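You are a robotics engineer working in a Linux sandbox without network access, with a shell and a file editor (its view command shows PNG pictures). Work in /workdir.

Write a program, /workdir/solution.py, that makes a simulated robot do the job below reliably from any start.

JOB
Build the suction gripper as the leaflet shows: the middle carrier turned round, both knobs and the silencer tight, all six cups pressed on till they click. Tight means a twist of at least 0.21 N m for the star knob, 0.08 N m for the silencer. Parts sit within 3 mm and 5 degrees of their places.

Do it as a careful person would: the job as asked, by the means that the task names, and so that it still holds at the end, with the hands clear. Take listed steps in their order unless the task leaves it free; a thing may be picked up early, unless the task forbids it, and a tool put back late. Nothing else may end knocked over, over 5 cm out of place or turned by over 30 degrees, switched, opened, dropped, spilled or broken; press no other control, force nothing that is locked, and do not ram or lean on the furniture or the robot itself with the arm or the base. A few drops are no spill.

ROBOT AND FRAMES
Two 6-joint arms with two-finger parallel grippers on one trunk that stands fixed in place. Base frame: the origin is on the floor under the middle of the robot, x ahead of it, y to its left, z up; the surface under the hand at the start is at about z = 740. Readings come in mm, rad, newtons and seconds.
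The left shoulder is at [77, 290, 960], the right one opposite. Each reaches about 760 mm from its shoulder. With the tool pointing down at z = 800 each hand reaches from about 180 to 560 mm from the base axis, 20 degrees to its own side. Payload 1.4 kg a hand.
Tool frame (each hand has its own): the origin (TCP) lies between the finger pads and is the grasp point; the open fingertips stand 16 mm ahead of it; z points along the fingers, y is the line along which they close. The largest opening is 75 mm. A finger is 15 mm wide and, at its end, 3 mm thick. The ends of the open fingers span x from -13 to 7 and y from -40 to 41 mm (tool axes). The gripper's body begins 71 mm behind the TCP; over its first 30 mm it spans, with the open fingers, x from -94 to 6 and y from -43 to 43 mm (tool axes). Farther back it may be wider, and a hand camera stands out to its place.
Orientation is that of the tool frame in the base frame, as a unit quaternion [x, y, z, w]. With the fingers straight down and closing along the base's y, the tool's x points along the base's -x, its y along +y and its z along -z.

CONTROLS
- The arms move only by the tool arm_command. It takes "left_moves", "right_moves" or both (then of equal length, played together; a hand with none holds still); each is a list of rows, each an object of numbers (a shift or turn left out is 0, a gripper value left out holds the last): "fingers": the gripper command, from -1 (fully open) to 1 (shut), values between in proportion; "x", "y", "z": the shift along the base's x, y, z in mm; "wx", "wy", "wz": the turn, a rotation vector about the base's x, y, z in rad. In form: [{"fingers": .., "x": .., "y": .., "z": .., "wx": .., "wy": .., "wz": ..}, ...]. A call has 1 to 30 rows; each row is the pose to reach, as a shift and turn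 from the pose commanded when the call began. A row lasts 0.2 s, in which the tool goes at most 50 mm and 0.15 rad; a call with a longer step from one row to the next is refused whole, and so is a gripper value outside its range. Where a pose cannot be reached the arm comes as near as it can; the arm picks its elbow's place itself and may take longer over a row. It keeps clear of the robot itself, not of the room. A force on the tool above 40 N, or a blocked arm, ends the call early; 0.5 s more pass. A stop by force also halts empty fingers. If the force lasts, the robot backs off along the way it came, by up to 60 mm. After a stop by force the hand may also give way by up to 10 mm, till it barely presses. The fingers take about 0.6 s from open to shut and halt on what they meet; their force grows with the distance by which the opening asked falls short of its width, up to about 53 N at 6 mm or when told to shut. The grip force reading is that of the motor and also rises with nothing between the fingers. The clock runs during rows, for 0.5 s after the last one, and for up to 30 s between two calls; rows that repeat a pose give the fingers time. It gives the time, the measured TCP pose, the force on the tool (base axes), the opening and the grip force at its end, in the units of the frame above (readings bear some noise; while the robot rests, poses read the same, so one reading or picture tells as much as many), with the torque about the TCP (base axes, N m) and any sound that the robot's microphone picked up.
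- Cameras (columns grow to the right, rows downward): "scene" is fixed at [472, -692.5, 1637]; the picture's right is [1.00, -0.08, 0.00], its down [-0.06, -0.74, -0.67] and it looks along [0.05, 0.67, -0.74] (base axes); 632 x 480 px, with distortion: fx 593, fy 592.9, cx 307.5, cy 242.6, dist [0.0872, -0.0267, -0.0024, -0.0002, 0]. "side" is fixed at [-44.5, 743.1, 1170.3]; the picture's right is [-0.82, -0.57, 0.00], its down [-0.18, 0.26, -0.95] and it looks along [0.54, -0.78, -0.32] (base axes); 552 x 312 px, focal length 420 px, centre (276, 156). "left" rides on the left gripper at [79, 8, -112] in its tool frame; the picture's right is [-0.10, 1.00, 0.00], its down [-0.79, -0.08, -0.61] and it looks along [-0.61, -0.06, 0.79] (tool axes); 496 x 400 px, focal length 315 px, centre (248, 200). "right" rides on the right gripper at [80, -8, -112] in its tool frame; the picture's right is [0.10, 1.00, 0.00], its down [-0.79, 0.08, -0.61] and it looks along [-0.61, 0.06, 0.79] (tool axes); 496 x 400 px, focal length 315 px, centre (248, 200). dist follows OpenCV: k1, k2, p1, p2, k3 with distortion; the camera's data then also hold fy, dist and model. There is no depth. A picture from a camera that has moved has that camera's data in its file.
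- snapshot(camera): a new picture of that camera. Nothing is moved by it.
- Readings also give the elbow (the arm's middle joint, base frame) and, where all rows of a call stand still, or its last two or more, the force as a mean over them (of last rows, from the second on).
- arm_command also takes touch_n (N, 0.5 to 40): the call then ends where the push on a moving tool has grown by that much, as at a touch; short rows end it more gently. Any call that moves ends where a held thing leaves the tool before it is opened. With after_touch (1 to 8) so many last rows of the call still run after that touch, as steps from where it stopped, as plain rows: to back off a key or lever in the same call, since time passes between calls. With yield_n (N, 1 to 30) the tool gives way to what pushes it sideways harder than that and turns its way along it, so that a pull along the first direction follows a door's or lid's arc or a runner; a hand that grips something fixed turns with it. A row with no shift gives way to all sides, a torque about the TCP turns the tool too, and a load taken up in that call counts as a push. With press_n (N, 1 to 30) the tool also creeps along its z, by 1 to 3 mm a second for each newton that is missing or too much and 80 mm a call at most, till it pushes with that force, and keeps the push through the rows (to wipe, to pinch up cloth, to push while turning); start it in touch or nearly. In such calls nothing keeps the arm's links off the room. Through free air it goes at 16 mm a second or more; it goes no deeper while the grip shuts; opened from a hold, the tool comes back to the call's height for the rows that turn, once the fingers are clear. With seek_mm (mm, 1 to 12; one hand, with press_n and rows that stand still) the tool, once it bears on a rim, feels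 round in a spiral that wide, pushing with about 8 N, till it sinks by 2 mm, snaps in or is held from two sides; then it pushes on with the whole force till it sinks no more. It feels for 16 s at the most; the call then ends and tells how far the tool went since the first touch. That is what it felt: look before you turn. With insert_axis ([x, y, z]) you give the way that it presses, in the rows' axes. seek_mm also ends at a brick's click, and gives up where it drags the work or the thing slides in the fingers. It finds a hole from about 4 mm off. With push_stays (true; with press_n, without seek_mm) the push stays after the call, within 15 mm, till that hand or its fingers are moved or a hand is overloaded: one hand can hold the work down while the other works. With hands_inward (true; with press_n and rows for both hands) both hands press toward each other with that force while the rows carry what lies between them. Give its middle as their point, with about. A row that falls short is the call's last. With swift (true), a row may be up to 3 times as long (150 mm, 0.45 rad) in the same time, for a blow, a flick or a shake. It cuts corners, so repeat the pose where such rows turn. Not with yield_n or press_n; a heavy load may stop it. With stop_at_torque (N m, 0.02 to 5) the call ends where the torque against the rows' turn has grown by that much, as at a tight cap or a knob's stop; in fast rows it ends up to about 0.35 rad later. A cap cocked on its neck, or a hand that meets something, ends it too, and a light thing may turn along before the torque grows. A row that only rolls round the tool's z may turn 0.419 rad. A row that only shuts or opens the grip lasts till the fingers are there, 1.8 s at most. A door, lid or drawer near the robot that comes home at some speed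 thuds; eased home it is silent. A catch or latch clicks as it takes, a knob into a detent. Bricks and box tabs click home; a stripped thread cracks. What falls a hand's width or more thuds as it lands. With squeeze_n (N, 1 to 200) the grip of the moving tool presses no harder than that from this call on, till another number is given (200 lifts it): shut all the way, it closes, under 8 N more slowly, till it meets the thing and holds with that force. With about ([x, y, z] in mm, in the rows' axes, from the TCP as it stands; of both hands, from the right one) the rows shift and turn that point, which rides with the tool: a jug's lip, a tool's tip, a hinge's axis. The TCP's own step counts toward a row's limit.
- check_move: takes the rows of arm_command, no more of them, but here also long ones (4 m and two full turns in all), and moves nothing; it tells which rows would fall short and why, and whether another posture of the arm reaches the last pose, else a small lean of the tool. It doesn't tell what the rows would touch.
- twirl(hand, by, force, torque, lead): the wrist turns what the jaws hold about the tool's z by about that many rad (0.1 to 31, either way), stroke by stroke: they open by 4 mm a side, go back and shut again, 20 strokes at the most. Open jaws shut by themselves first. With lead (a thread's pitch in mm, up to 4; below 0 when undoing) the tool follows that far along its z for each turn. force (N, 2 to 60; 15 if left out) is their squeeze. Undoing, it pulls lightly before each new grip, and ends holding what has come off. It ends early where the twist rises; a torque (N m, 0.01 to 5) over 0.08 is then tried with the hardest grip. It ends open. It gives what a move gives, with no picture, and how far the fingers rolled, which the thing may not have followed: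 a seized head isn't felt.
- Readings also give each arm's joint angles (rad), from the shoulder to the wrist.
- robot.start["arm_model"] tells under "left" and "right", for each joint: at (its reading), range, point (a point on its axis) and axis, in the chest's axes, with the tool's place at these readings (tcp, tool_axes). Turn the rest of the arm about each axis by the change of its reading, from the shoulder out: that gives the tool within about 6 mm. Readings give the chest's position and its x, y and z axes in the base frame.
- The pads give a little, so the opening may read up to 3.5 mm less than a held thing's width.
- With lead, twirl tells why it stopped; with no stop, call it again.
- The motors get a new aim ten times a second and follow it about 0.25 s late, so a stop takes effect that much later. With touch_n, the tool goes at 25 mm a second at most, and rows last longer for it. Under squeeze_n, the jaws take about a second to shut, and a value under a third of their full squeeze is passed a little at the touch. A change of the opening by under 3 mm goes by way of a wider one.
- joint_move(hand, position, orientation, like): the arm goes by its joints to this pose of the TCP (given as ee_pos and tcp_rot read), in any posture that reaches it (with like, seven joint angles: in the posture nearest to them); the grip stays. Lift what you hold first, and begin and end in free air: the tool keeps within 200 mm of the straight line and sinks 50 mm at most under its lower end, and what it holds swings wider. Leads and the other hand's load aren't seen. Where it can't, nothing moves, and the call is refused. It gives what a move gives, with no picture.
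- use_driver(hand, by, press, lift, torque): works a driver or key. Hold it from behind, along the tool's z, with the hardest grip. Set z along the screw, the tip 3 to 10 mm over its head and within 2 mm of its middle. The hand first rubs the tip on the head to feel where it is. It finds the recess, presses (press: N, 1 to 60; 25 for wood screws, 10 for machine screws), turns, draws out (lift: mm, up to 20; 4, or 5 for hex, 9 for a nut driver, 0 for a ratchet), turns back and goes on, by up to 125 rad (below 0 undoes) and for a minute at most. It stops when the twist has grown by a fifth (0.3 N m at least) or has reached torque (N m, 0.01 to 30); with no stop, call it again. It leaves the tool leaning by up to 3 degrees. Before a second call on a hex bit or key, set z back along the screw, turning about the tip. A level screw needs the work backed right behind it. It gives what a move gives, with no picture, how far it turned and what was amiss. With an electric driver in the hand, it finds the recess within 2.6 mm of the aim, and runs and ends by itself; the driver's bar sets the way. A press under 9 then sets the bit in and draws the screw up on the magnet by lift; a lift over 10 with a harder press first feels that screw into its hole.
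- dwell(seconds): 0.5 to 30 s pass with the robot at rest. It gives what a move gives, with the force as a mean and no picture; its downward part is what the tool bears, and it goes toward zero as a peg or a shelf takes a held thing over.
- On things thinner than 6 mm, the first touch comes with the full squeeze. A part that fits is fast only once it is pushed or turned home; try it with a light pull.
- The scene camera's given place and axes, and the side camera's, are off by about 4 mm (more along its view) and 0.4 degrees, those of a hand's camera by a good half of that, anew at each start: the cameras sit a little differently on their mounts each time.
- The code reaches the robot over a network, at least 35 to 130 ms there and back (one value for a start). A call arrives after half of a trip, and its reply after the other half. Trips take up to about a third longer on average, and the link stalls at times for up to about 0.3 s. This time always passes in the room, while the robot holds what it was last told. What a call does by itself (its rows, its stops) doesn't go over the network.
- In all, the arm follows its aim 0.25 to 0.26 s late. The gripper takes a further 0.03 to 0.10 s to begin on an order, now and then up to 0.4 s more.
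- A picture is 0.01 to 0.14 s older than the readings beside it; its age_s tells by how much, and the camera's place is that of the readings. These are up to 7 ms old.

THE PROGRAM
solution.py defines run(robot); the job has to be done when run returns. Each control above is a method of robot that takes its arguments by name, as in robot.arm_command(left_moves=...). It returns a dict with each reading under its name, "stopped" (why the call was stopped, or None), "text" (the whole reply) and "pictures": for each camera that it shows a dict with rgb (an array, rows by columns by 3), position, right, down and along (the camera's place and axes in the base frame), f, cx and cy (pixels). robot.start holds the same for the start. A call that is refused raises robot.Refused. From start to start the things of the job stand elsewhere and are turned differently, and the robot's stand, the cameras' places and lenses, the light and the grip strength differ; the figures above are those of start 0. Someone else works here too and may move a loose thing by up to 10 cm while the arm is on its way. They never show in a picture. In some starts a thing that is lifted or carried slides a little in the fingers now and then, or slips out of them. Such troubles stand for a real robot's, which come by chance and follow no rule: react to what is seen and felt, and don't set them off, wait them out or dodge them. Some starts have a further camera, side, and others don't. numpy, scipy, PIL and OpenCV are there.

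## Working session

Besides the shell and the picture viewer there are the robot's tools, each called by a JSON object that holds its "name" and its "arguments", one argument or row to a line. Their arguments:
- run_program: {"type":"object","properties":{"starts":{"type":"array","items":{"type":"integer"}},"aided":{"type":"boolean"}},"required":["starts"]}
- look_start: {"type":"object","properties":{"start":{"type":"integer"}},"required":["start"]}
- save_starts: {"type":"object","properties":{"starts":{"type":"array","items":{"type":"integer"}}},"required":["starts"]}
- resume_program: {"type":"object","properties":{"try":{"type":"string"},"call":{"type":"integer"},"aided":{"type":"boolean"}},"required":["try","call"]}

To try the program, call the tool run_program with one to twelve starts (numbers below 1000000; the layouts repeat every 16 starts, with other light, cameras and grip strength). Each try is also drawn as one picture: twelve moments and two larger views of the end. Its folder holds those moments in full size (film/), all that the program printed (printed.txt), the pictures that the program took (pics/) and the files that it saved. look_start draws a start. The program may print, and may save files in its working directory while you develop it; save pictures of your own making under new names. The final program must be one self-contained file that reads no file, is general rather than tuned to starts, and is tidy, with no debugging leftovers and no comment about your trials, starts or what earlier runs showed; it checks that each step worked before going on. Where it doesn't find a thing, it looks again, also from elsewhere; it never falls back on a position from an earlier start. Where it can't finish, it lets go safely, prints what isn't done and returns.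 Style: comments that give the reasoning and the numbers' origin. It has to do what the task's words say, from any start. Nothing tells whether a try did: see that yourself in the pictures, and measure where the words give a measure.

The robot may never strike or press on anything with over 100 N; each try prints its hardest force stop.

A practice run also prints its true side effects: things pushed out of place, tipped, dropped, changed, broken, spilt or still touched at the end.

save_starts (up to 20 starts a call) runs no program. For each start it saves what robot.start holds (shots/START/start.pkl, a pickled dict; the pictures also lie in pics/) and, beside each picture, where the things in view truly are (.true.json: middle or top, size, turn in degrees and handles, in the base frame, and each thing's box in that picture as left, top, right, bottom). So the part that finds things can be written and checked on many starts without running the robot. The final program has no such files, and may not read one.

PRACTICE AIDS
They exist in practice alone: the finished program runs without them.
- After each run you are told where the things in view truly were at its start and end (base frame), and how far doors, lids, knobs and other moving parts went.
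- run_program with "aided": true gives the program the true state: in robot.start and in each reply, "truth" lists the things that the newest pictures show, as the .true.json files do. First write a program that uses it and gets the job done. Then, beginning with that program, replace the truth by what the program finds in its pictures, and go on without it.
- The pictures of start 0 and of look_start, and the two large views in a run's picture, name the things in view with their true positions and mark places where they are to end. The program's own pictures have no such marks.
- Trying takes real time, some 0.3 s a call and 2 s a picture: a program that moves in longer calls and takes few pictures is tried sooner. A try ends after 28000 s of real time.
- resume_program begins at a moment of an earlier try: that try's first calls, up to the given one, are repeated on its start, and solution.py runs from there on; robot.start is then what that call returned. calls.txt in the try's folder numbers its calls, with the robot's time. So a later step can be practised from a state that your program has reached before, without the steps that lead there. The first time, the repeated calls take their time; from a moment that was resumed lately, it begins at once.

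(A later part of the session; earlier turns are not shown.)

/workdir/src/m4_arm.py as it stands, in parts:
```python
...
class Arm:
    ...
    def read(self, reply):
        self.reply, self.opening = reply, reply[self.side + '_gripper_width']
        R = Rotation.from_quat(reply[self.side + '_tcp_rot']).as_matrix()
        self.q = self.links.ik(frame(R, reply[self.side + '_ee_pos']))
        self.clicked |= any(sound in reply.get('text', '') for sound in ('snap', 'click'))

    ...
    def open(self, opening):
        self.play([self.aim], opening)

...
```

```bash
cd /workdir; cat src/m6_plan.py
```

```text
# ---------------------------------------------------------------- places in the assembly, and plans to fill them

class Slot:
    """A part's place in the base's frame.

    rise:   how far above it the part first meets its pin, stud or stem
    thread: how far above it the part comes to rest before it is turned
    twist:  what counts as tight, in N m
    """

    def __init__(self, name, kind, pose, rise, thread=0., twist=0.):
        self.name, self.kind, self.pose, self.rise, self.thread, self.twist = name, kind, pose, rise, thread, twist
        self.thing = None


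def leaflet_slots():
    """The leaflet's steps in their order. The tall stems point to the ejector, but for the middle carrier's."""
    rows = [('right', -SLOT, 1), ('middle', 0, -1), ('left', SLOT, 1)]
    on_bar = CARRIER_TOP + BAR_TOP
    return (
        [Slot(name + ' carrier', CARRIERS, flat(0, y, 0, 0 if way > 0 else np.pi), PIN_TOP) for name, y, way in rows]
        + [Slot('clamp bar', BARS, flat(0, 0, CARRIER_TOP, np.pi / 2), STUD_TOP - CARRIER_TOP)]
        + [Slot(name + ' knob', KNOBS, flat(0, y, on_bar), STUD_TOP - on_bar, 7.2, .21)
           for name, y in (('right', -STUD), ('left', STUD))]
        + [Slot('silencer', SILENCERS, flat(NIPPLE, 0, 0), NIPPLE_TOP, 3.8, .08)]
        + [Slot(name + ' large cup', LARGE_CUPS, flat(-way * STEM, y, 26), 7.) for name, y, way in rows[::-1]]
        + [Slot(name + ' small cup', SMALL_CUPS, flat(way * STEM, y, 44), 7.) for name, y, way in rows[::-1]])


def cheapest(offers, surcharge):
    """The best (cost, choice) of the offers. The surcharge is slow to work out, so it is asked only while it can matter."""
    best = np.inf, None
    for cost, choice in sorted(offers, key=lambda offer: offer[0]):
        if cost >= best[0]:
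            break
        cost += surcharge(*choice)
        if cost < best[0]:
            best = cost, choice
    return best


class Planner:
    """Chooses arm, grasp and, where no one grasp serves both ends, a free spot on the mat to change the grip."""
    DETOUR = 6.     # what putting a thing down and taking it again counts, in the units of the grasps' costs
    SPOTS = list(itertools.product(range(330, 500, 40), range(-360, 401, 40)))

    def __init__(self, bench, arms):
        self.bench, self.arms, self.grasps = bench, arms, {kind: grasps(kind) for kind in KINDS}

    @staticmethod
    def reaching(arm, T):
        """The cost of taking or leaving a part with the tool at T, as far as the arm's reach goes."""
        cost = arm.strain(T)
        return cost if cost == np.inf else cost + (arm.strain(backed(T, HOVER)) + arm.strain(moved(T, UP * 25))) / 2

    def sweep(self, arm, T, axis, kind, points):
        """How far the hand can turn about a screw's axis from T, clockwise (below 0) and back."""
        ends = []
        for step in (-5 * DEG, 5 * DEG):
            angle = 0.
            while abs(angle) < 89 * DEG:
                U = turned(T, axis, angle + step)
                if arm.strain(U) > 2 or self.bench.room(U, kind.opening, points, 6) < 6:
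                    break
                angle += step
            ends.append(angle)
        return ends

    def ending(self, arm, slot, hold, points):
        """The cost of fitting a part that is held so, and the part's best pose in the base's frame."""
        base, kind = self.bench.base, slot.kind
        axis = apply(base, slot.pose[:3, 3])
        if kind is BARS and (inv(hold) @ np.r_[PADS, 1])[0] * np.cos(heading_of(inv(hold))) > -12:
            return np.inf, None     # neither hole would show
        points = points[points[:, 2] > axis[2] + 1.5]       # the fingers stay above what the part sits on
        if kind.round:
            straight = arm.outward(axis) - heading_of(base @ slot.pose @ inv(hold))
            turns = [(straight + a * DEG, abs(a) / 20) for a in (0, -20, 20, -40, 40)]
        else:
            turns = [(a, 0) for a in np.arange(0, 6, kind.period)]
        offers = []
        for turn, cost in turns:
            goal = slot.pose @ flat(0, 0, 0, turn)
            T = base @ goal @ inv(hold)
            offers.append((cost + arm.strain(T) + arm.strain(moved(T, UP * (slot.rise + 12))), (goal, T)))
        cost, choice = cheapest(offers, lambda goal, T: self.bench.crowding(T, kind, points, upright=True))
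        if choice and slot.twist:
            first_turn = -self.sweep(arm, choice[1], axis, kind, points)[0]
            cost += max(0, 30 - first_turn / DEG) / 8
        return cost, choice and choice[0]

    def around(self, slot):
        """The points that can be in the way of fingers at a mounted part."""
        points = self.bench.points(slot.thing)
        return points[points[:, 2] > PLATE + slot.pose[2, 3] + 1.5]

    def screwing(self, slot):
        """(arm, grasp, least heading, greatest heading) for the longest strokes on a part that is on its thread."""
        kind, axis = slot.kind, slot.thing.pose[:3, 3]
        points, offers = self.around(slot), []
        for arm, lean in itertools.product(self.arms, range(10, 50, 5)):
            grasp, outward = Grasp(kind, 0, lean * DEG), arm.outward(axis)
            T = flat(*apply(self.bench.base, slot.pose[:3, 3]), outward) @ grasp.holding
            if self.reaching(arm, T) + self.bench.crowding(T, kind, points) < np.inf:
                lo, hi = self.sweep(arm, T, axis, kind, points)
                stroke = (hi - lo + .01) // kind.period * kind.period if kind.period else hi - lo
                if stroke > 15 * DEG:
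                    offers.append((20 / stroke + grasp.cost, (arm, grasp, outward + lo, outward + hi)))
        if not offers:
            raise Setback('neither hand can turn the %s' % slot.name)
        return min(offers, key=lambda offer: offer[0])[1]

    def plan(self, slot, things):
        """(arm, thing, grasp, spot) or None. A spot is where the thing has to be put down first."""
        kind, endings = slot.kind, {}
        points = {thing: self.bench.points(thing) for thing in things + [None]}

        def ending(arm, grasp):
            key = (arm, grasp.lean) if kind.round else (arm, grasp.lean, grasp.heading, grasp.along)
            if key not in endings:
                endings[key] = self.ending(arm, slot, inv(grasp.holding), points[None])[0]
            return endings[key]

        def crowding(arm, thing, grasp):
            return self.bench.crowding(thing.pose @ grasp.closing, kind, points[thing])

        offers = [(grasp.cost + self.reaching(arm, thing.pose @ grasp.closing), (arm, thing, grasp))
                  for arm, thing, grasp in itertools.product(self.arms, things, self.grasps[kind])]
        offers = [offer for offer in offers if offer[0] < np.inf]
        direct = cheapest([(cost + ending(way[0], way[2]), way) for cost, way in offers], crowding)
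        takings = [cheapest([offer for offer in offers if offer[1][0] is arm], crowding) for arm in self.arms]
        finals = sorted(((g.cost + ending(arm, g), (arm, g)) for g in self.grasps[kind] for arm in self.arms
                         if g.plain and not (kind.round and g.heading)), key=lambda offer: offer[0])[:6]
        note('plan', direct=direct[0], take=[t[0] for t in takings], final=finals[0][0])  #dev
        relay = None
        if direct[0] > min(cost for cost, _ in takings) + finals[0][0] + self.DETOUR:
            relay = self.relay(kind, [taking for taking in takings if taking[1]], finals, points)
        return relay or (direct[1] and direct[1] + (None,))

    def relay(self, kind, takings, finals, points):
        """The first leg of the cheapest way over a free spot, from which a final grasp can take the thing."""
        def lying(arm, grasp, x, y, yaw):
            return flat(x, y, TABLE, arm.outward(np.array([x, y, 0])) - grasp.heading if kind.round else yaw)

        def crowding(arm, thing, grasp, spot, retake):
            return self.squeezing_in(kind, spot, [spot @ grasp.holding, retake], points[thing])

        offers = []
        yaws = [0] if kind.round else np.arange(0, kind.period - .01, 15 * DEG)
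        for (x, y), yaw in itertools.product(self.SPOTS, yaws):
            for cost, (arm, thing, grasp) in takings:
                spot = lying(arm, grasp, x, y, yaw)
                cost += self.reaching(arm, spot @ grasp.holding) + norm(thing.pose[:2, 3] - (x, y)) / 200
                for more, (other, final) in finals if cost < np.inf else ():
                    for turn in (0, np.pi) if kind is BARS else (0,):
                        retake = lying(other, final, x, y, yaw + turn) @ final.holding
                        offers.append((cost + more + self.reaching(other, retake), (arm, thing, grasp, spot, retake)))
        choice = cheapest(offers, crowding)[1]
        return choice and choice[:4]

    def squeezing_in(self, kind, spot, tools, points):
        """The cost of a spot's nearness to other things, and of that of the tool poses that go with it."""
        return (20 * (30 - kind.shape.distance(apply(inv(spot), points), 30))
                + sum(self.bench.crowding(T, kind, points) for T in tools))

    def refuge(self, arm):
        """A free spot nearby for the load as it is held."""
        held, points, offers = inv(arm.hold), self.bench.points(), []
        for x, y in self.SPOTS:
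            spot = flat(x, y, TABLE, arm.outward(np.array([x, y, 0])) - heading_of(held))
            offers.append((self.reaching(arm, spot @ held) + norm(arm.pose()[:2, 3] - (x, y)) / 200, (spot,)))
        choice = cheapest(offers, lambda spot: self.squeezing_in(arm.load.kind, spot, [spot @ held], points))[1]
        if not choice:
            raise Setback('there is no room to put the %s down' % arm.load.kind.name)
        return choice[0]
```

```bash
cd /workdir; cat src/m7_work.py
```

```text
# ---------------------------------------------------------------- looking round, taking and leaving

class Workplace:
    """The two arms at the bench. Only one of them works at a time."""

    def __init__(self, robot):
        self.robot, self.bench = robot, Bench()
        self.arms = [Arm(robot, side) for side in ('left', 'right')]
        self.planner = Planner(self.bench, self.arms)

    # -------- getting about

    def park(self, arm):
        """Takes the arm to its own side, clear of the other arm's work and of the scene camera's view."""
        if not arm.parked:
            T = flat(250, 450 if arm.side == 'left' else -450, 980) @ frame(DOWN)
            if self.bench.base is not None:
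                arm.follow(self.bench.way(arm, T))
            else:
                arm.read(self.robot.joint_move(hand=arm.side, position=T[:3, 3].tolist(), orientation=[0, 1, 0, 0]))
                arm.aim = arm.links.ik(T)
            arm.parked = True

    def travel(self, arm, T, opening=None):
        for other in self.arms:
            if other is not arm:
                self.park(other)
        arm.follow(self.bench.way(arm, T), rest=2, opening=opening)

    # -------- seeing

    def scene(self):
        for arm in self.arms:
            self.park(arm)
        return View(self.robot.snapshot(camera='scene')['pictures']['scene'])

    def find_base(self):
        """The base is bolted on within both arms' reach, about square to the robot; all else is measured from it."""
        view = self.scene()
        guesses = [flat(500, 0, PLATE, yaw * DEG) for yaw in range(-12, 13, 4)]
        fit = view.search(BASE, guesses, 130., trust((80, 80, .01), (.01, .01, 10)))
        note('base', view, [(BASE, fit)])  #dev
        if fit.share < .45:
            raise Setback('the base was not found')
        self.bench.base = fit.pose
        self.survey(view, .01)

    def calibrate(self, arm):
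        """Looks at the base from several postures, the first from high up, as the readings may be 30 mm off."""
        arm.find_mount()
        middle = self.bench.base[:3, 3]
        for k, (back, lean, roll, distance) in enumerate([(30, 25, 0, 140), (0, 30, 70, 110), (0, 30, -70, 110),
                                                          (0, 45, 0, 110), (70, 12, 0, 110)]):
            heading = arm.outward(middle)
            T = backed(frame(hand(heading, lean * DEG) @ rot(2, roll * DEG), middle - back * rot(2, heading)[:, 0]), distance)
            if arm.strain(T) == np.inf:
                note('calibrate skipped', k=k)  #dev
                continue
            self.travel(arm, T)
            view, first = arm.look(), not arm.sightings
            guesses = [nudge(self.bench.base, np.r_[0, 0, dz, 0, 0, a * DEG])
                       for dz in ((-20, 0, 20) if first else (0,)) for a in ((-4, 0, 4) if k < 3 else (0,))]
            fit = view.search(BASE, guesses, 70. if first else 25., trust(20, 4), slack=5 if first else 3, prior=self.bench.base)
            note('calibrate', view, [(BASE, fit)], gap=gap(fit.pose, self.bench.base))  #dev
            if fit.share > .5:
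                arm.learn(fit, self.bench.base)
        if len(arm.sightings) < 3:
            raise Setback('the %s camera does not make out the base' % arm.side)

    def survey(self, view, z_error):
        """Notes where the picture shows loose parts. A part in a new place stands in for one that it does not show."""
        for kind in KINDS:
            unseen, strangers = self.bench.loose(kind), []
            if not unseen and not self.bench.lacks(kind):
                continue
            fits = detect(view, kind, self.bench.solids(states=('mounted',)), z_error)
            note('survey ' + kind.name, view, [(kind.shape, f) for f in fits])  #dev
            for fit in fits:
                same = [t for t in unseen if norm(t.pose[:3, 3] - fit.pose[:3, 3]) < 15]
                if same:
                    same[0].pose = fit.pose
                    unseen.remove(same[0])
                else:
                    strangers.append(fit)
            for fit in strangers:
                if self.bench.lacks(kind):
                    self.bench.things.append(Thing(kind, fit.pose))
                elif unseen:
                    thing = min(unseen, key=lambda t: norm(t.pose[:3, 3] - fit.pose[:3, 3]))
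                    thing.pose = fit.pose
                    unseen.remove(thing)

    def hunt(self, kind):
        """Looks with the hand cameras, on both sides of the base, till no part of this kind is unaccounted for."""
        arms = self.arms if kind in (BARS, CARRIERS) else self.arms[::-1]
        for arm, (x, y) in itertools.product(arms, [(440, 190), (540, 190), (440, 330), (370, 20)]):
            if self.bench.lacks(kind):
                at = np.array([x, y if arm.side == 'left' else -y, TABLE])
                self.travel(arm, backed(frame(hand(arm.outward(at), 15 * DEG), at), 190), 75)
                self.survey(arm.look(), 1.5)

    def sight(self, arm, thing, either_way):
        """Looks at a loose thing from close by and mends its pose. From afar a carrier's two ends look much alike."""
        view, kind, others = arm.look(), thing.kind, self.bench.solids(thing)
        turns = [0] if not kind.period else [-20, 0, 20] if kind.round else [-8, -4, 0, 4, 8]
        fits = []
        for flip in (0, 180) if either_way else (0,):
            guesses = [flat(*thing.pose[:3, 3], yaw_of(thing.pose) + (a + flip) * DEG) for a in turns]
            fit = view.search(kind.shape, guesses, 12., trust((8, 8, 2), (.4, .4, 15)), others, slack=2)
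            fits.append(judged(view, kind.shape, fit, others))
        fit = max(fits, key=lambda f: f.score)
        note('sight', view, [(kind.shape, f) for f in sorted(fits, key=lambda f: -f.score)], gap=gap(fit.pose, thing.pose))  #dev
        if fit.score < .3:
            self.bench.things.remove(thing)
            raise Setback('the %s is not where it was' % kind.name)
        thing.pose = fit.pose

    def in_hand(self, arm, view):
        """Mends the pose of the load in the fingers. It can only have slid along the pads and turned between them.

        One picture tells a small part's tilt badly, so the tilt at the grip stands unless another fits clearly better.
        """
        kind, tool = arm.load.kind, arm.pose()
        if not arm.holds(kind):
            raise Setback('the %s has slipped out of the fingers' % kind.name)
        T, across = tool @ arm.hold, tool[:3, 1]
        axes = np.c_[np.cross(across, T[:3, 2]), across, T[:3, 2]]
        pads = frame(tool[:3, :3], apply(tool, PADS))
        spins, spin = ([-20, 0, 20], 20) if kind is KNOBS else ([0], 1)

        def search(tips, reach, information, prior):
            guesses = [pads @ frame(rot(1, a * DEG)) @ inv(pads) @ T @ flat(0, 0, 0, b * DEG) for a in tips for b in spins]
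            return judged(view, kind.shape, view.search(kind.shape, guesses, reach, information, slack=1, prior=prior), ())

        firm = search([0], 4., trust((2, .4, 2), (.7, .7, spin), axes), tool @ arm.gripped)
        slid = search([0, -6, 6, -14, 14], 10., trust((5, .4, 5), (1, 8, spin), axes), T)
        fit = slid if slid.merit > 1.1 * firm.merit else firm
        note('in hand', view, [(kind.shape, fit), (kind.shape, firm if fit is slid else slid)], slid=fit is slid, gap=gap(fit.pose, T))  #dev
        if fit.score < .2:
            raise Setback('the %s is not made out in the fingers' % kind.name)
        arm.hold = inv(tool) @ fit.pose
        if fit is slid:
            arm.gripped = arm.hold

    def sight_base(self, arm, view):
        """The base's pose as this arm sees it now: what the calibration leaves over is in it."""
        shape, base, others = self.bench.assembly, self.bench.base, self.bench.solids(states=('mounted',))[1:]
        if arm.load:
            others.append((arm.load.shape, arm.pose() @ arm.hold))
        fit = view.search(shape, [base], 6., trust(3, .5), others, slack=1)
        if fit.share < .62:     # a right fit mostly has more
            guesses = [moved(base, d * view.pose[:3, 2]) for d in (-5, 0, 5)]
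            fit = max(fit, view.search(shape, guesses, 15., trust(5, .7), others, prior=base), key=lambda f: f.merit)
        note('base', view, [(shape, fit)], gap=gap(fit.pose, base))  #dev
        if fit.share < .35:
            raise Setback('the base is not seen well')
        return fit.pose

    # -------- taking and leaving

    def pick(self, arm, thing, grasp):
        """Takes the thing, unless a closer look shows that this grasp will not do."""
        kind, T = thing.kind, thing.pose @ grasp.closing
        self.travel(arm, backed(T, HOVER), kind.opening)
        for distance in (22, 0):
            before, planned = thing.pose, T
            self.sight(arm, thing, kind is CARRIERS and distance > 0)
            T = moved(T, thing.pose[:3, 3] - before[:3, 3]) if kind.round else thing.pose @ grasp.closing
            if (norm(gap(T, planned)[3:]) > 20 * DEG
                    or arm.strain(T) + self.bench.crowding(T, kind, self.bench.points(thing)) == np.inf):
                return False
            arm.go(backed(T, distance))
        arm.settle(T, 2.5)
        # The pads centre and square the part; only the hand's miss in their own plane stays in the hold.
        miss = inv(T) @ arm.pose()
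        note('taking', miss=gap(arm.pose(), T))  #dev
        held = grasp.holding @ frame(rot(1, np.arcsin(miss[0, 2])), miss[:3, 3] * [1, 0, 1])
        arm.grip(kind)
        arm.load, thing.state = thing, 'held'
        arm.hold = arm.gripped = inv(flat(0, 0, 0, -grasp.heading * kind.round) @ held)
        arm.go(moved(arm.pose(), UP * 25), step=6.)
        self.in_hand(arm, arm.look())
        return True

    def let_go(self, arm, kind):
        """Opens the fingers and draws them back. With any pressure left, the hand would dip as it opens."""
        arm.relax()
        arm.open(kind.opening)
        arm.load = None
        arm.go(backed(arm.pose(), 45), step=8.)

    def put_down(self, arm, spot):
        thing = arm.load
        if thing.kind.round:
            spot = flat(*spot[:3, 3], arm.outward(spot[:3, 3]) - heading_of(inv(arm.hold)))
        self.travel(arm, moved(spot @ inv(arm.hold), UP * 25))
        self.in_hand(arm, arm.look())
        arm.go(moved(spot @ inv(arm.hold), -UP * 4), step=5., free=False)
        note('down', miss=gap(arm.pose() @ arm.hold, spot))  #dev
        left = arm.pose() @ arm.hold
        thing.pose, thing.state = flat(*left[:2, 3], TABLE, yaw_of(left)), 'loose'
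        self.let_go(arm, thing.kind)

    def fetch(self, slot):
        """Gets a part for the slot into a hand that can fit it."""
        if not self.bench.loose(slot.kind):
            self.hunt(slot.kind)
        for _ in range(6):
            plan = self.planner.plan(slot, self.bench.loose(slot.kind))
            if not plan:
                raise Setback('no %s is seen within reach' % slot.kind.name)
            arm, thing, grasp, spot = plan
            note('plan', side=arm.side, at=thing.pose[:2, 3], lean=grasp.lean / DEG, tilt=np.arcsin(grasp.closing[2, 1]) / DEG, along=grasp.along, spot=spot is not None and spot[:2, 3])  #dev
            if self.pick(arm, thing, grasp):
                if spot is None:
                    return arm
                self.put_down(arm, spot)
        raise Setback('the %s cannot be brought into a good grip' % slot.kind.name)
```

```bash
cd /workdir; cat src/m8_job.py; cat src/z_dev.py; cat build.py
```

```text
# ---------------------------------------------------------------- the job

PITCH = 1.25        # of the studs' threads, and about that of the silencer's
SQUEEZE = 35.       # with this grip the fingers slip before a thread can suffer: at 1 N m on a knob, 0.4 on the silencer
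DRAG = .23          # the joints' friction adds up to 0.16 N m to the twist that is read; the rest is margin


def height_over(view, shape, T, seat):
    """How high a round part stands over its seat, if it is on the seat's axis.

    A picture tells direction far better than distance, so the part is slid along the line of sight onto that axis.
    """
    eye, middle = apply(inv(seat), [view.pose[:3, 3], apply(T, shape.middle)])
    ray = middle - eye
    return eye[2] - ray[2] * (eye[:2] @ ray[:2]) / (ray[:2] @ ray[:2]) - shape.middle[2]


class Job(Workplace):
    def __init__(self, robot):
        super().__init__(robot)
        self.slots = leaflet_slots()

    # -------- setting parts on

    def line_up(self, arm, goal):
        """Looks at load and base together: the tool pose at which the load would sit at the goal, and its height now."""
        view, kind = arm.look(), arm.load.kind
        self.in_hand(arm, view)
        seat, load = self.sight_base(arm, view) @ goal, arm.pose() @ arm.hold
        height = gap(load, seat)[2]
        if kind.round:
            seat = seat @ flat(0, 0, 0, yaw_of(inv(seat) @ load))
            height = (height + height_over(view, kind.shape, load, seat)) / 2
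        note('off', off=gap(load, seat), height=height)  #dev
        return seat @ inv(arm.hold), height

    def lower(self, arm, slot, T):
        """From just above its pins, stud or stem, lowers the load toward its seat, where the tool would be at T."""
        touching, foot = moved(T, UP * slot.rise), arm.hold[:3, 3]
        arm.trim(touching, foot, not slot.kind.round)
        arm.dip(touching, foot, 6. if slot.kind.round else 8.)
        note('dipped', miss=gap(arm.pose() @ arm.hold, touching @ arm.hold))  #dev
        if slot.kind.round:
            arm.bear(moved(T, UP * min(slot.thread, slot.rise - 6)), foot, 4.)
        elif gap(touching, arm.pose())[2] > 3:      # a long part that stands on a pin would be prised round in the fingers
            arm.go(moved(T, -UP * 7), step=3., free=False, rest=2)
        note('lowered', miss=gap(arm.pose() @ arm.hold, T @ arm.hold))  #dev

    def press_home(self, arm, slot, goal, T, height):
        """Presses a cup that has found its stem till it clicks. From 20 N on, the fingers would slide down the cup."""
        for force in (8., 12., 16.):
            if not arm.clicked and height < slot.rise - 1.5:
                arm.bear(T, arm.hold[:3, 3], force)
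                arm.relax()
                T, height = self.line_up(arm, goal)
        return arm.clicked or height < 1

    def set_on(self, arm, slot):
        """Brings the load onto its pins, stud or stem. How far ahead a small part is, is least sure, so tries vary that."""
        kind = slot.kind
        cost, goal = self.planner.ending(arm, slot, arm.hold, self.bench.points())
        if cost == np.inf:
            raise Setback('the %s is held badly' % kind.name)
        self.travel(arm, moved(self.bench.base @ goal @ inv(arm.hold), UP * (slot.rise + 22)))
        checkpoint(self, 'above ' + slot.name)  #dev
        T, _ = self.line_up(arm, goal)
        arm.clicked = False
        for ahead in (0, 0, -1.5, 1.5, -3, 3, 0, 0):
            arm.go(arm.pose(arm.joints(moved(T, UP * slot.rise)) - [0, .012, 0, 0, 0, 0]), step=4.)     # some 5 mm above
            T, _ = self.line_up(arm, goal)
            self.lower(arm, slot, moved(T, ahead * kind.round * rot(2, heading_of(T))[:, 0]))
            arm.relax()
            T, height = self.line_up(arm, goal)
            if self.press_home(arm, slot, goal, T, height) if kind in CUPS else height < slot.thread + 1.8:
                return goal
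            arm.go(moved(T, UP * (slot.rise + 12)), step=5.)
        raise Setback('the %s does not go on' % slot.name)

    def gauge(self, arm, slot):
        """Looks at a mounted part: its pose as this arm sees it, and how high it stands over its seat."""
        view, thing, shape = arm.look(), slot.thing, slot.kind.shape
        shift = self.sight_base(arm, view) @ inv(self.bench.base)
        seat = shift @ self.bench.base @ slot.pose
        others = [(other, shift @ T) for other, T in self.bench.solids(thing, ('mounted',))]
        spins, spin = ([-20, 0, 20], 20) if slot.kind is KNOBS else ([0], 1)
        guesses = [shift @ thing.pose @ flat(0, 0, 0, a * DEG) for a in spins]
        fit = judged(view, shape, view.search(shape, guesses, 5., trust((1, 1, 3), (.5, .5, spin)), others, slack=1), others)
        height = height_over(view, shape, fit.pose, seat) if slot.kind.round else gap(fit.pose, seat)[2]
        note('gauge', view, [(shape, fit)], gap=gap(fit.pose, shift @ thing.pose), height=height)  #dev
        if fit.score < .2 or norm(gap(fit.pose, seat)[:2]) > 3:
            raise Setback('the %s is not seen in its place' % slot.name)
        seen = seat @ flat(0, 0, height, yaw_of(inv(seat) @ fit.pose))
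        thing.pose = inv(shift) @ seen
        return seen, height

    def mount(self, slot):
        """Fetches a part, sets it on, lets go and checks that it has stayed."""
        if not slot.thing:
            arm = self.fetch(slot)
            goal = self.set_on(arm, slot)
            slot.thing = thing = arm.load
            thing.pose, thing.state = moved(self.bench.base @ goal, UP * slot.thread), 'mounted'
            if slot.twist:      # a first turn under a light push, so that the thread holds it
                T, axis = arm.pose(), apply(arm.pose(), arm.hold[:3, 3])
                angle = self.planner.sweep(arm, T, axis, slot.kind, self.planner.around(slot))[0]
                arm.twist(T, axis, 0., max(angle, -60 * DEG), push=3.)
            self.let_go(arm, slot.kind)
        else:
            arm = self.visit(slot)
        if self.gauge(arm, slot)[1] > slot.thread + 2.5:
            raise Setback('the %s stands too high' % slot.name)
        if not slot.kind.round:
            self.bench.join(slot)

    def visit(self, slot):
        """Takes a hand to where its camera has a good view of a slot."""
        at = apply(self.bench.base, slot.pose[:3, 3])
        arm = self.arms[slot.pose[1, 3] < 0]
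        self.travel(arm, backed(frame(hand(arm.outward(at), 30 * DEG), at), 100), 75)
        return arm

    # -------- screwing

    def screw(self, slot, leave=0.):
        """Turns a part down its thread stroke by stroke, till it is tight or only so many mm are left."""
        kind = slot.kind
        arm, grasp, lo, hi = self.planner.screwing(slot)
        heading, seen = np.clip(arm.outward(slot.thing.pose[:3, 3]), lo, hi), slot.thing.pose
        note('screw', side=arm.side, lean=grasp.lean / DEG, lo=lo / DEG, hi=hi / DEG)  #dev
        self.travel(arm, backed(flat(*seen[:3, 3], heading) @ grasp.holding, HOVER), kind.opening)
        for distance in (22, 0):
            seen, _ = self.gauge(arm, slot)
            arm.go(backed(flat(*seen[:3, 3], heading) @ grasp.holding, distance))
        for _ in range(int(3 * slot.thread / PITCH * 2 * np.pi / (hi - lo))):
            seen, height = self.gauge(arm, slot)
            if leave and height < leave + .1:
                return self.let_go(arm, kind)
            T, axis = flat(*seen[:3, 3]) @ grasp.holding, seen[:3, 3]
            # The pads have to meet two lobes of a star each, or their squeeze would turn it.
            start = hi + .1 - (hi + .1 - yaw_of(seen)) % kind.period if kind.period else hi
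            end = max(lo, start - (height - leave) / PITCH * 2 * np.pi) if leave else lo
            arm.follow([arm.joints(turned(T, axis, a)) for a in heading + (start - heading) * eased(abs(start - heading) / .17)])
            arm.grip(kind, SQUEEZE)
            heading, tight = self.stroke(arm, slot, T, axis, start, end, height)
            slot.thing.pose = slot.thing.pose @ flat(0, 0, 0, heading - start)
            if tight and height < 1.5:
                return self.let_go(arm, kind)
            arm.relax()
            arm.open(kind.opening)
        raise Setback('the %s does not get tight' % slot.name)

    @staticmethod
    def stroke(arm, slot, T, axis, start, end, height):
        """One clockwise stroke: the heading that it ends at, and whether the part has come tight.

        The soft wrist winds up by 0.1 rad for 1 N m, so near the seat the twist is read after each such step.
        """
        steps = int((start - end) / .1) + 1 if height < 1 else 1
        for a, b in itertools.pairwise(np.linspace(start, end, steps + 1)):
            twist = arm.twist(T, axis, a, b, push=3. * (height > slot.thread - .6))
            feel(arm, 'twist', slot.kind.name)  #dev
            if twist > slot.twist + DRAG:
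                twist = arm.twist(T, axis, b, b - .03)      # a mere catch would give way now
                feel(arm, 'twist more', slot.kind.name)  #dev
                if twist > slot.twist + DRAG:
                    return heading_of(arm.pose()), True
        return end, False

    # -------- the whole

    def clear_hands(self):
        """After a setback: draws both hands clear, and puts down what they still hold."""
        for arm in self.arms:
            thing = arm.load
            if thing and thing.state == 'held' and not arm.holds(thing.kind):
                self.bench.things.remove(thing)
            if thing and thing.state == 'held' and arm.holds(thing.kind):
                arm.go(moved(arm.pose(), UP * 30), step=6.)
                self.put_down(arm, self.planner.refuge(arm))
            elif not arm.parked:
                arm.relax()
                arm.open(min(75, arm.opening + 14))
                arm.load = None
                arm.go(backed(arm.pose(), 45), step=8.)

    def attempt(self, step, *arguments):
        """Does a step; after a setback it looks the bench over and tries again, five times at the most."""
        for tries in range(5):
            try:
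                if tries and self.bench.base is not None:
                    self.clear_hands()
                    self.survey(self.scene(), .01)
                return step(*arguments)
            except (Setback, self.robot.Refused) as trouble:
                print('Setback: %s.' % trouble)
                note('SETBACK', why=str(trouble))  #dev
        raise Setback('five tries have failed')

    def steps(self):
        """The leaflet's order. One knob alone would lever the bar up, so the first waits just short of its seat."""
        right, left, silencer = (slot for slot in self.slots if slot.twist)
        yield 'find the base', self.find_base
        for arm in self.arms[::-1]:
            yield 'calibrate the %s arm' % arm.side, self.calibrate, arm
        for kind in KINDS:
            yield 'look for each %s' % kind.name, self.hunt, kind
        for slot in self.slots:
            yield 'fit the ' + slot.name, self.mount, slot
            if slot is right:
                yield 'run the right knob down', self.screw, right, .6
            for screwed in [left, right, left] if slot is left else [silencer] * (slot is silencer):
                yield 'tighten the ' + screwed.name, self.screw, screwed

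    def work(self):
        steps = list(self.steps())
        try:
            while steps:
                checkpoint(self, steps[0][0], len(steps))  #dev
                self.attempt(*steps[0][1:])
                del steps[0]
            print('The suction gripper is built.')
        except Setback:
            print('Not done: %s.' % ', '.join(step[0] for step in steps))
            self.clear_hands()
        for arm in self.arms:
            self.park(arm)


def run(robot):
    Job(robot).work()


# ---------------------------------------------------------------- dev harness
import pickle, base64, time, traceback
np.set_printoptions(precision=1, suppress=True, linewidth=200)
LOG, CALLS, T0 = [], [0], time.time()
RESUME, LEFT = None, [0]
def shape_name(s):
    return next((k for k, v in globals().items() if v is s), 'ASSEMBLY%d' % len(s.solids) if len(s.solids) > 20 else None)
def note(tag, view=None, items=(), quiet=False, **data):
    e = dict(tag=tag, call=CALLS[0], **data)
    if view is not None:
        e.update(pic=view.call, pose=view.pose, cover=[(shape_name(s) or LAST_OPENING[0], T) for s, T in view.cover],
                 items=[(shape_name(s), f.pose, f.share, f.hits, f.score) for s, f in items])
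    LOG.append(e)
    if not quiet:
        def show(k, v):
            if isinstance(v, np.ndarray) and v.shape == (6,) and k in ('gap', 'miss', 'off'): return str(v * [1, 1, 1, 57.3, 57.3, 57.3])
            return '%.2f' % v if isinstance(v, float) else str(np.array(v) if isinstance(v, list) else v)
        LINES.append('%d %s %s %s' % (CALLS[0], tag, ' '.join('(%.2f %d %.2f)' % (f.share, f.hits, f.score) for _, f in items), ' '.join(k + '=' + show(k, v) for k, v in data.items())))
LINES, LAST_OPENING = [], [75]
_init = View.__init__
def _view_init(self, picture, *a, **k):
    _init(self, picture, *a, **k); self.call = picture.get('call')
View.__init__ = _view_init
class Spy:
    def __init__(self, robot):
        self.robot, self.Refused, self.start = robot, robot.Refused, dict(robot.start)
        if RESUME: self.start.update(RESUME['start'])
        LOG.append(dict(tag='start', call=0, reply={k: v for k, v in self.start.items() if k != 'pictures'}))
    def __getattr__(self, name):
        def call(**kw):
            CALLS[0] += 1
            o = getattr(self.robot, name)(**kw)
            for c, p in o.get('pictures', {}).items():
                p['call'] = (CALLS[0], c)
            for s in ('left', 'right'):
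                if s + '_moves' in kw: LAST_OPENING[0] = o[s + '_gripper_width']
            r = dict(o); r['pictures'] = {c: {k: (cv2.imencode('.png', v)[1] if k == 'rgb' else v) for k, v in p.items()} for c, p in o.get('pictures', {}).items()}
            LOG.append(dict(tag='call', call=CALLS[0], name=name, kw=kw, reply=r))
            extra = [l for l in o.get('text', '').split('\n') if l and not l.startswith(('left_', 'right_', 'chest', 'clock')) and 'allow a turn' not in l]
            if name != 'snapshot' and name != 'check_move' and (extra or o.get('stopped')): LINES.append('%d   >> %s | %s' % (CALLS[0], o.get('stopped'), ' | '.join(extra)))
            return o
        return call
def checkpoint(job, tag, left=None):
    if left is not None: LEFT[0] = left
    th = job.bench.things
    def plain(o, skip): return {k: v for k, v in vars(o).items() if k not in skip}
    state = dict(start={k: job.robot.start[k] for k in ('arm_model', 'chest position')}, base=job.bench.base, call=CALLS[0], left=LEFT[0],
                 things=[(KINDS.index(t.kind), plain(t, ('kind', 'shape'))) for t in th],
                 slots=[th.index(s.thing) if s.thing else None for s in job.slots],
                 arms=[(plain(a, ('robot', 'links', 'load', 'reply')), th.index(a.load) if a.load else None) for a in job.arms])
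    LOG.append(dict(tag='checkpoint', name=tag, call=CALLS[0], state=pickle.dumps(state)))
    LINES.append('%d == %s  (%.0f s, clock %.0f)' % (CALLS[0], tag, time.time() - T0, max(a.reply['clock'] for a in job.arms)))
def restored(robot):
    job = Job(robot)
    job.bench.base = RESUME['base']; th = job.bench.things; CALLS[0] = RESUME['call']
    for k, d in RESUME['things']:
        th.append(Thing(KINDS[k], None)); vars(th[-1]).update(d)
    for s, i in zip(job.slots, RESUME['slots']): s.thing = None if i is None else th[i]
    for s in job.slots:
        if s.thing and s.thing.state == 'joined': job.bench.join(s)
    for a, (d, i) in zip(job.arms, RESUME['arms']):
        vars(a).update(d); a.load = None if i is None else th[i]
    return job
_run = globals().get('run')
def run(robot):
    if RESUME and 'left_ee_pos' not in robot.start: robot.start.update(RESUME['reply'])
    try: body(Spy(robot))
    except Exception: LINES.append(traceback.format_exc()); print(LINES[-1][-900:])
    finally:
        pickle.dump(LOG, open('log.pkl', 'wb')); open('lines.txt', 'w').write('\n'.join(LINES) + '\n')
        print('calls', CALLS[0], 'real %.0f s' % (time.time() - T0))
def body(robot):
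    if not RESUME: return _run(robot)
    job = restored(robot); steps = list(job.steps())[-RESUME['left']:]
    job.steps = lambda: steps
    job.work()
def tru(arm, name, near=None):
    ts = [t for t in arm.reply.get('truth', []) if t['name'] == name]
    near = arm.pose()[:3, 3] if near is None else near
    t = min(ts, key=lambda t: norm(near - t['centre']), default=None)
    return t and '%s yaw %d tilt %d' % (t['centre'], t['yaw'], t['tilt'])
def feel(arm, tag, name):
    r, s = arm.reply, arm.side
    note(tag, t=r['clock'], p=arm.pose()[:3, 3], head=heading_of(arm.pose()) / DEG, lag=(arm.aim - arm.q) * 1e3, F=r[s + '_ft_force'], M=str(r[s + '_ft_torque']), w=arm.opening, true=tru(arm, name))
TRUE_BASE = flat(500, 30, 800)
"""build.py final | build.py dev [body.py [run checkpoint]]"""
import sys,os,pickle,base64
src=''.join(open('src/'+f).read() for f in sorted(os.listdir('src')) if f[0]=='m')
if sys.argv[1]=='final':
    src=''.join(l for l in src.splitlines(True) if not l.rstrip().endswith('#dev'))
else:
    src+=open('src/z_dev.py').read()
    if len(sys.argv)>2 and sys.argv[2]!='-': src+=open(sys.argv[2]).read()
    if len(sys.argv)>3:
        L=pickle.load(open(f'runs/{sys.argv[3]}/log.pkl','rb'))
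        c=[e for e in L if e['tag']=='checkpoint' and (e['name']==sys.argv[4] or str(e['call'])==sys.argv[4])][-1]
        st=pickle.loads(c['state']);r=[e['reply'] for e in L if e['call']<=c['call'] and 'left_ee_pos' in e.get('reply',{})][-1]
        st['reply']={k:v for k,v in r.items() if k not in('pictures','truth','arm_model')}
        src+='RESUME=pickle.loads(base64.b64decode(%r))\n'%base64.b64encode(pickle.dumps(st))
        print('resume',sys.argv[3],'call',c['call'])
compile(src,'solution.py','exec');open('solution.py','w').write(src)
```

```bash
cd /workdir; cat pf2.py; cat ds.py; cat e3.py; cat L.py; cat ed.py; cat sh.py
```

```text
"""pf2.py KIND : joint fit of a round part's model and of the edge bias to ds.pkl"""
from show import *
TB=flat(500,30,800);GAMMA=float(os.environ.get('G',1))
SM=int(os.environ.get('SM',1))
def knob(g):
    star=np.tile([g.R,g.Rm,g.Rv,g.Rm],6)
    return Shape(smooth=SM,dark=lathe(0,0,(g.r0,g.z0),(g.r0,g.h0),(star,g.h0),(star,g.top-g.cz))+spot(0,0,g.rh,g.bt+.01),bevel=lathe(0,0,(star,g.top-g.cz),(star-g.c,g.top)),brass=spot(0,0,g.rb,g.bt))
def sil(g): return Shape(smooth=SM,dark=lathe(0,0,(g.r0,g.z0),(g.r0,g.h0))+spot(0,0,g.r,g.h0),pale=lathe(0,0,(g.r,g.h0),(g.r,g.top-g.cz),(g.r-g.c,g.top)))
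def cup(g): return Shape(smooth=SM,blue=lathe(0,0,(g.r0,g.z0),(g.r0,g.h0),(g.r1,g.h1),(g.r1b,g.h1b),(g.r2,g.h2),(g.r3,g.top)))
M=dict(KNOB=(knob,11.15,dict(z0=0,R=17,Rm=15.75,Rv=14.5,r0=9,h0=9.5,top=22,cz=1.,c=1.,rh=4.1,rb=6.4,bt=22.4)),
 SILENCER=(sil,22.5,dict(z0=0,r0=11.1,h0=10,r=11,top=45,cz=1.,c=1.)),
 LARGE_CUP=(cup,12,dict(z0=0,r0=7.3,h0=9.5,r1=13.2,h1=11.3,r1b=13.2,h1b=13,r2=9.7,h2=17.8,r3=13.6,top=23.5)),
 SMALL_CUP=(cup,9.5,dict(z0=0,r0=6,h0=8.45,r1=9.3,h1=10.2,r1b=9.3,h1b=11.5,r2=7.1,h2=15,r3=9.4,top=18.7)))
def outl(v,shape,T,others,spacing,silh):
    planes = shape.planes.reshape(-1, 4);eye=apply(inv(T), v.pose[:3, 3])
    front = np.r_[planes[:, :3] @ eye > planes[:, 3], True]
    a, b, f, g, sharp = shape.edges.T
    keep = (front[f] != front[g]) | (front[f] & (sharp > 0));a,b=a[keep],b[keep]
    A, B = shape.corners[a], shape.corners[b]
    length = np.minimum(norm(v.project(apply(T, A)) - v.project(apply(T, B))), 900) + 1e-9
    end = np.cumsum(length);along = np.arange(spacing / 2, end[-1], spacing);e = np.searchsorted(end, along)
    fr=((end[e] - along) / length[e])[:, None];X = B[e] + (A - B)[e] * fr
    ok = v.visible(shape, T, X, others)
    if shape.smooth: ok[ok]=(sharp[keep][e[ok]]>0)|~shape.hides(eye,2*X[ok]-eye,-.08)
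    D = (A - B)[e[ok]]
    return a[e][ok],b[e][ok],fr[ok],X[ok],D/norm(D)[:,None]
def gather(name,tilt=1,most=14):
    D=pickle.load(open('ds.pkl','rb'));out=[];groups={}
    for d in D.values():
        if d['name']==name and d['truth']['tilt']<=tilt and d['share']>.55: groups.setdefault((d['run'],d['side'],d['tag']),[]).append(d)
    for k,g in groups.items():
        n=most if k[2]=='in hand' else 4
        for d in (g if len(g)<=n else [g[i] for i in np.linspace(0,len(g)-1,n).astype(int)]):
            p=dict(d['pic']);p['rgb']=cv2.imdecode(p['rgb'],1);d['v']=View(p,d['pose'],[(gripper(d['opening'])[0],d['tool'])])
            c=np.array(d['truth']['centre'],float)
            if d['tag']=='gauge' and 'CUP' in name: c[1]=30+SLOT*round((c[1]-30)/SLOT)
            d['P']=flat(*(c-UP*M[name][1]),yaw_of(d['T']));d['others']=[(globals()[d['asm']],TB)] if d['tag']=='gauge' else [];out.append(d)
    return out
def polarity(v,uv,n,o):
    s=np.array([-1.7,1.7]);line=(uv[:,None]+(o[:,None]+s)[:,:,None]*n[:,None]).astype(np.float32)
    I=cv2.remap(v.smooth,line,None,cv2.INTER_LINEAR)+4;d=I[:,1]-I[:,0];P=os.environ.get('P','a')
    if P=='b': I=I**2.2
    if P=='c': return (d*d*d/255).sum(1)/((d*d).sum(1)+1e-6)
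    if P=='d': I=I.sum(2);return (I[:,1]-I[:,0])/I.sum(1)
    return (d*d*(I[:,1]-I[:,0])/(I[:,1]+I[:,0])).sum(1)/((d*d).sum(1)+1e-6)
if __name__=='__main__':
    name=sys.argv[1];mk,mid,P0=M[name];data=gather(name);silh=int(os.environ.get('SILH',0));print(len(data),'pictures')
    cams=sorted({(d['run'],d['side']) for d in data});K=os.environ.get('K','one');kn=len(cams) if K=='each' else 1;k=np.zeros(kn)
    make=lambda p:mk(type('G',(),p));p=dict(P0);names=list(p);S=make(p);I=trust(.4,(.7,.7,10));N=len(p)
    for d in data: d['U']=d['v'].search(S,[d['P']],2.,I,d['others'],slack=1,prior=d['P']).pose
    for it,reach in enumerate([3,2,2,2]+[1.5]*8):
        S=make(p);dC=np.array([(make({**p,n:p[n]+.01}).corners-S.corners)*100 for n in names]);H=np.zeros((N+kn,)*2);g=np.zeros(N+kn);back=[];tot=cnt=0;res=[]
        for d in data:
            v,T=d['v'],d['U'];ci=cams.index((d['run'],d['side'])) if kn>1 else 0
            a,b,fr,X,D=outl(v,S,T,d['others'],1.5,silh);uv,n=v.normals(T,X,D);o,c=v.nearest_edges(uv,n,reach);W=apply(T,X);Pc=apply(inv(v.pose),W)
            pol=polarity(v,uv,n,o);o=o+k[ci]*pol
            m=n*v.f/Pc[:,2:];pull=np.c_[m,-(m*Pc[:,:2]).sum(1)/Pc[:,2]]@v.pose[:3,:3].T
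            J=np.c_[np.einsum('pkj,kj->kp',dC[:,b]*(1-fr)+dC[:,a]*fr,pull@T[:3,:3]),np.zeros((len(o),kn))];J[:,N+ci]=-pol
            Kk=np.c_[pull,np.cross(W-T[:3,3],pull)];w=c/(c+15)/(1+(o/(.3*reach))**2)/.36
            A=np.linalg.inv(Kk.T@(Kk*w[:,None])+I);Bm=Kk.T@(J*w[:,None]);gc=Kk.T@(w*o)+I@gap(d['P'],T)
            H+=J.T@(J*w[:,None])-Bm.T@A@Bm;g+=J.T@(w*o)-Bm.T@A@gc;back.append((A,Bm,gc));tot+=((c>0)&(abs(o)<.4)).sum();cnt+=len(o)
            I2=trust(30,(.3,.3,10));e=gap(nudge(T,np.linalg.solve(Kk.T@(Kk*w[:,None])+I2,Kk.T@(w*o)+I2@gap(d['P'],T))),d['P'])[:3];ray=T[:3,3]-v.pose[:3,3];res.append(e@ray/norm(ray))
        pri=np.r_[[{'z0':.3}.get(n,.3) for n in names],[1e-4 if K=='none' else 1.]*kn]**-2.
        x=np.linalg.solve(H+np.diag(pri),g-pri*np.r_[[p[n]-P0[n] for n in names],k])
        for i,n in enumerate(names): p[n]=p[n]+x[i] if n=='z0' else max(.1,p[n]+x[i])
        k=k+x[N:]
        for d,(A,Bm,gc) in zip(data,back): d['U']=nudge(d['U'],A@(gc-Bm@x))
    print('inliers %.3f along sd %.2f'%(tot/cnt,np.std(res)),' '.join('%s=%.2f'%kv for kv in p.items()),'k',' '.join('%.2f'%x for x in k))
    if os.environ.get('V'):
        G={}
        for d,r in zip(data,res): G.setdefault((d['run'],d['side'],d['tag']),[]).append(r)
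        for kk,r in G.items(): print('  ',*kk,np.array(r))
"""ds.py runs... : adds the pictures of round parts with their true places to ds.pkl"""
from e3 import *
D=pickle.load(open('ds.pkl','rb')) if os.path.exists('ds.pkl') else {}
for run in sys.argv[1:]:
    for L,e,c,nm,T,B,mid,p,t in cases(run):
        if nm in('CARRIER','BAR'): continue
        b=[x for x in L if x['tag']=='base' and x.get('pic') and x['pic'][0]==c][0];C=TB@inv(B)
        pic=[x for x in L if x['tag']=='call' and x['call']==c][0]['reply']['pictures'][e['pic'][1]]
        D[run,c]=dict(run=run,call=c,name=nm,tag=e['tag'],side=e['pic'][1],pic=pic,pose=C@e['pose'],opening=e['cover'][0][0],tool=C@e['cover'][0][1],T=C@T,truth=t,asm=b['items'][0][0],share=b['items'][0][2])
pickle.dump(D,open('ds.pkl','wb'));print(len(D))
"""e3.py run... : errors of the in-hand / gauge fits against the truth, in the frame of the base as seen in the same picture"""
from show import *
TB=flat(500,30,800)
NAME={'KNOB':'star knob','SILENCER':'silencer','LARGE_CUP':'large suction cup','SMALL_CUP':'small suction cup','CARRIER':'cup carrier','BAR':'clamp bar'}
def cases(run,tags=('in hand','gauge')):
    L=load(run);calls={e['call']:e for e in L if e['tag']=='call'};bases={e['pic'][0]:e for e in L if e['tag']=='base' and e.get('pic')}
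    for e in L:
        if e['tag'] in tags and e['pic'][0] in bases:
            c=e['pic'][0];nm,T=e['items'][0][:2];B=bases[c]['items'][0][1];sh=globals()[nm];mid=apply(T,sh.middle)
            ts=[(apply(B@inv(TB),t['centre']),t) for t in calls[c]['reply'].get('truth',[]) if t['name']==NAME[nm]]
            if not ts: continue
            p,t=min(ts,key=lambda t:norm(t[0]-mid))
            if norm(p-mid)<15: yield L,e,c,nm,T,B,mid,p,t
if __name__=='__main__':
  for run in sys.argv[1:]:
    D={}
    for L,e,c,nm,T,B,mid,p,t in cases(run):
        eye=e['pose'][:3,3];ray=(mid-eye)/norm(mid-eye);side=np.cross(UP,ray);side/=norm(side);up=np.cross(ray,side)
        D.setdefault((nm,e['tag'],e['pic'][1]),[]).append([(mid-p)@ray,(mid-p)@side,(mid-p)@up,np.arccos(-ray[2])/DEG,e.get('slid',0),np.arccos((B[:3,2]@T[:3,2]))/DEG,t['tilt']])
    print(run)
    for k,v in sorted(D.items()):
        v=np.array(v);print('  %-10s %-8s %-5s n=%2d along %5.1f ±%.1f side %4.1f ±%.1f up %4.1f ±%.1f ray %.0f slid %.2f tilt %.1f true %.1f'%(*k,len(v),v[:,0].mean(),v[:,0].std(),v[:,1].mean(),v[:,1].std(),v[:,2].mean(),v[:,2].std(),*v[:,3:].mean(0)))
"""L.py run from to [regex-exclude] : lines of a run between calls"""
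import sys,re
r,a,b=sys.argv[1],int(sys.argv[2]),int(sys.argv[3]);ex=sys.argv[4] if len(sys.argv)>4 else '^$'
for l in open(f'runs/{r}/lines.txt'):
    m=re.match(r'(\d+) ',l)
    if m and a<=int(m[1])<=b and not re.search(ex,l): print(re.sub(r'\[ +','[',re.sub(r'  +',' ',l.rstrip()))[:190])
def sub(f,a,b,n=1):
    f='/workdir/src/'+[x for x in __import__('os').listdir('/workdir/src') if x.startswith(f)][0] if '/' not in f and '.' not in f else f
    s=open(f).read(); assert s.count(a)>=1,(f,a); assert n==0 or s.count(a)==1,(f,a,s.count(a)); open(f,'w').write(s.replace(a,b))
def between(f,a,b,new):
    f='/workdir/src/'+[x for x in __import__('os').listdir('/workdir/src') if x.startswith(f)][0]
    s=open(f).read(); i=s.index(a); j=s.index(b,i) if b else len(s); open(f,'w').write(s[:i]+new+s[j:])
"""sh.py [-r] [-a] run:call ... : overlays of the (first, or -a all) fits noted for those picture calls"""
from show import *
a=[x for x in sys.argv[1:] if x[0]!='-'];Ls={};ims=[];s=1.6 if len(a)<3 else 1.25 if len(a)<7 else .95
for x in a:
    run,c=x.split(':');run=run if '_' in run else run[:3]+'_start'+run[4:];c=int(c)
    if run not in Ls: Ls[run]=load(run)
    L=Ls[run];v,items=view_of(L,c)
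    if '-a' not in sys.argv: items=[(globals()[n['items'][0][0]],n['items'][0][1]) for n in L if n.get('pic') and n['pic'][0]==c and n['items'] and n['items'][0][0] in globals()]
    im=draw(v,[] if '-r' in sys.argv else [(sh,T,[]) for sh,T in items],s)
    if v.size[0]!=496: im=cv2.resize(im,(round(496*s),round(400*s)))
    cv2.putText(im,x,(3,16),0,.6,(0,255,255),2);ims.append(im)
mont(ims,'v/a.png',2 if len(ims) in(2,4) else min(4 if len(ims)>6 else 3,len(ims)))
```

```bash
cd /workdir; export OMP_NUM_THREADS=1; python3 - <<'E'
s=open('pf2.py').read()
s=s.replace("k=np.zeros(kn)\n","k=np.zeros(kn)+float(os.environ.get('KF',0));k0=k.copy()\n").replace("np.r_[[p[n]-P0[n] for n in names],k])","np.r_[[p[n]-P0[n] for n in names],k-k0])")
open('pf2.py','w').write(s)
E
cat show.py; (for k in KNOB SILENCER; do K=none KF=.6 python3 pf2.py $k; done) > /tmp/a1.txt 2>&1 & (for k in LARGE_CUP SMALL_CUP; do K=none KF=.6 python3 pf2.py $k; done) > /tmp/a2.txt 2>&1; wait; cat /tmp/a1.txt /tmp/a2.txt
```

```text
"""show.py run call call ... : overlays of the fits noted for those picture calls"""
from dv import *
_b=Bench()
for _s in leaflet_slots()[:4]: _s.thing=Thing(_s.kind,None);_b.join(_s);globals()['ASSEMBLY%d'%len(_b.assembly.solids)]=_b.assembly
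for _o,_n in zip((26,35,44,47),[k for k in globals() if k.startswith('ASSEMBLY')]): globals()['OLD%d'%_o]=globals()[_n]
def load(run):
    L=pickle.load(open(f'/workdir/runs/{run}/log.pkl','rb'))
    if run[:3]<='008':
        for e in L:
            if 'items' in e: e['items']=[((i[0] or '').replace('ASSEMBLY','OLD'),)+i[1:] for i in e['items']]
    return L
def picture(L,call):
    e=[e for e in L if e['tag']=='call' and e['call']==call][0];c,p=list(e['reply']['pictures'].items())[0]
    p=dict(p);p['rgb']=cv2.imdecode(p['rgb'],1);return p
def view_of(L,call):
    notes=[e for e in L if e.get('pic') and e['pic'][0]==call];p=picture(L,call)
    if not notes: return View(p),[]
    n=notes[0];cover=[(globals()[s] if isinstance(s,str) else gripper(s)[0],T) for s,T in n['cover']]
    return View(p,n['pose'],cover),[(globals()[i[0]],i[1]) for n in notes for i in n['items'] if i[0] in globals()]
if __name__=='__main__':
    raw='-r' in sys.argv;a=[x for x in sys.argv[1:] if x!='-r']
    L=load(a[0]);ims=[];s=2 if len(a)<4 else 1.3
    for c in map(int,a[1:]):
        v,items=view_of(L,c)
        im=draw(v,[] if raw else [(sh,T,[o for o in items if o[1] is not T]) for sh,T in items],s)
        if v.size[0]==496: im=im[::-1,::-1].copy() if False else im
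        cv2.putText(im,str(c),(3,16),0,.6,(0,255,255),2);ims.append(im)
    mont(ims,'v/a.png',2 if len(ims) in(2,4) else min(3,len(ims)))
70 pictures
inliers 0.604 along sd 0.83 z0=0.52 R=17.02 Rm=15.78 Rv=14.34 r0=8.91 h0=9.56 top=21.97 cz=0.38 c=0.59 rh=4.25 rb=6.37 bt=22.70 k 0.60
34 pictures
inliers 0.693 along sd 0.93 z0=-0.10 r0=11.48 h0=9.87 r=10.93 top=44.58 cz=1.15 c=0.84 k 0.60
56 pictures
inliers 0.856 along sd 0.79 z0=0.80 r0=7.46 h0=9.50 r1=12.80 h1=11.46 r1b=13.48 h1b=13.60 r2=9.74 h2=17.98 r3=13.61 top=23.91 k 0.60
24 pictures
inliers 0.782 along sd 0.81 z0=0.58 r0=6.04 h0=8.45 r1=8.90 h1=10.35 r1b=9.40 h1b=11.66 r2=7.09 h2=15.24 r3=9.49 top=19.04 k 0.60
```

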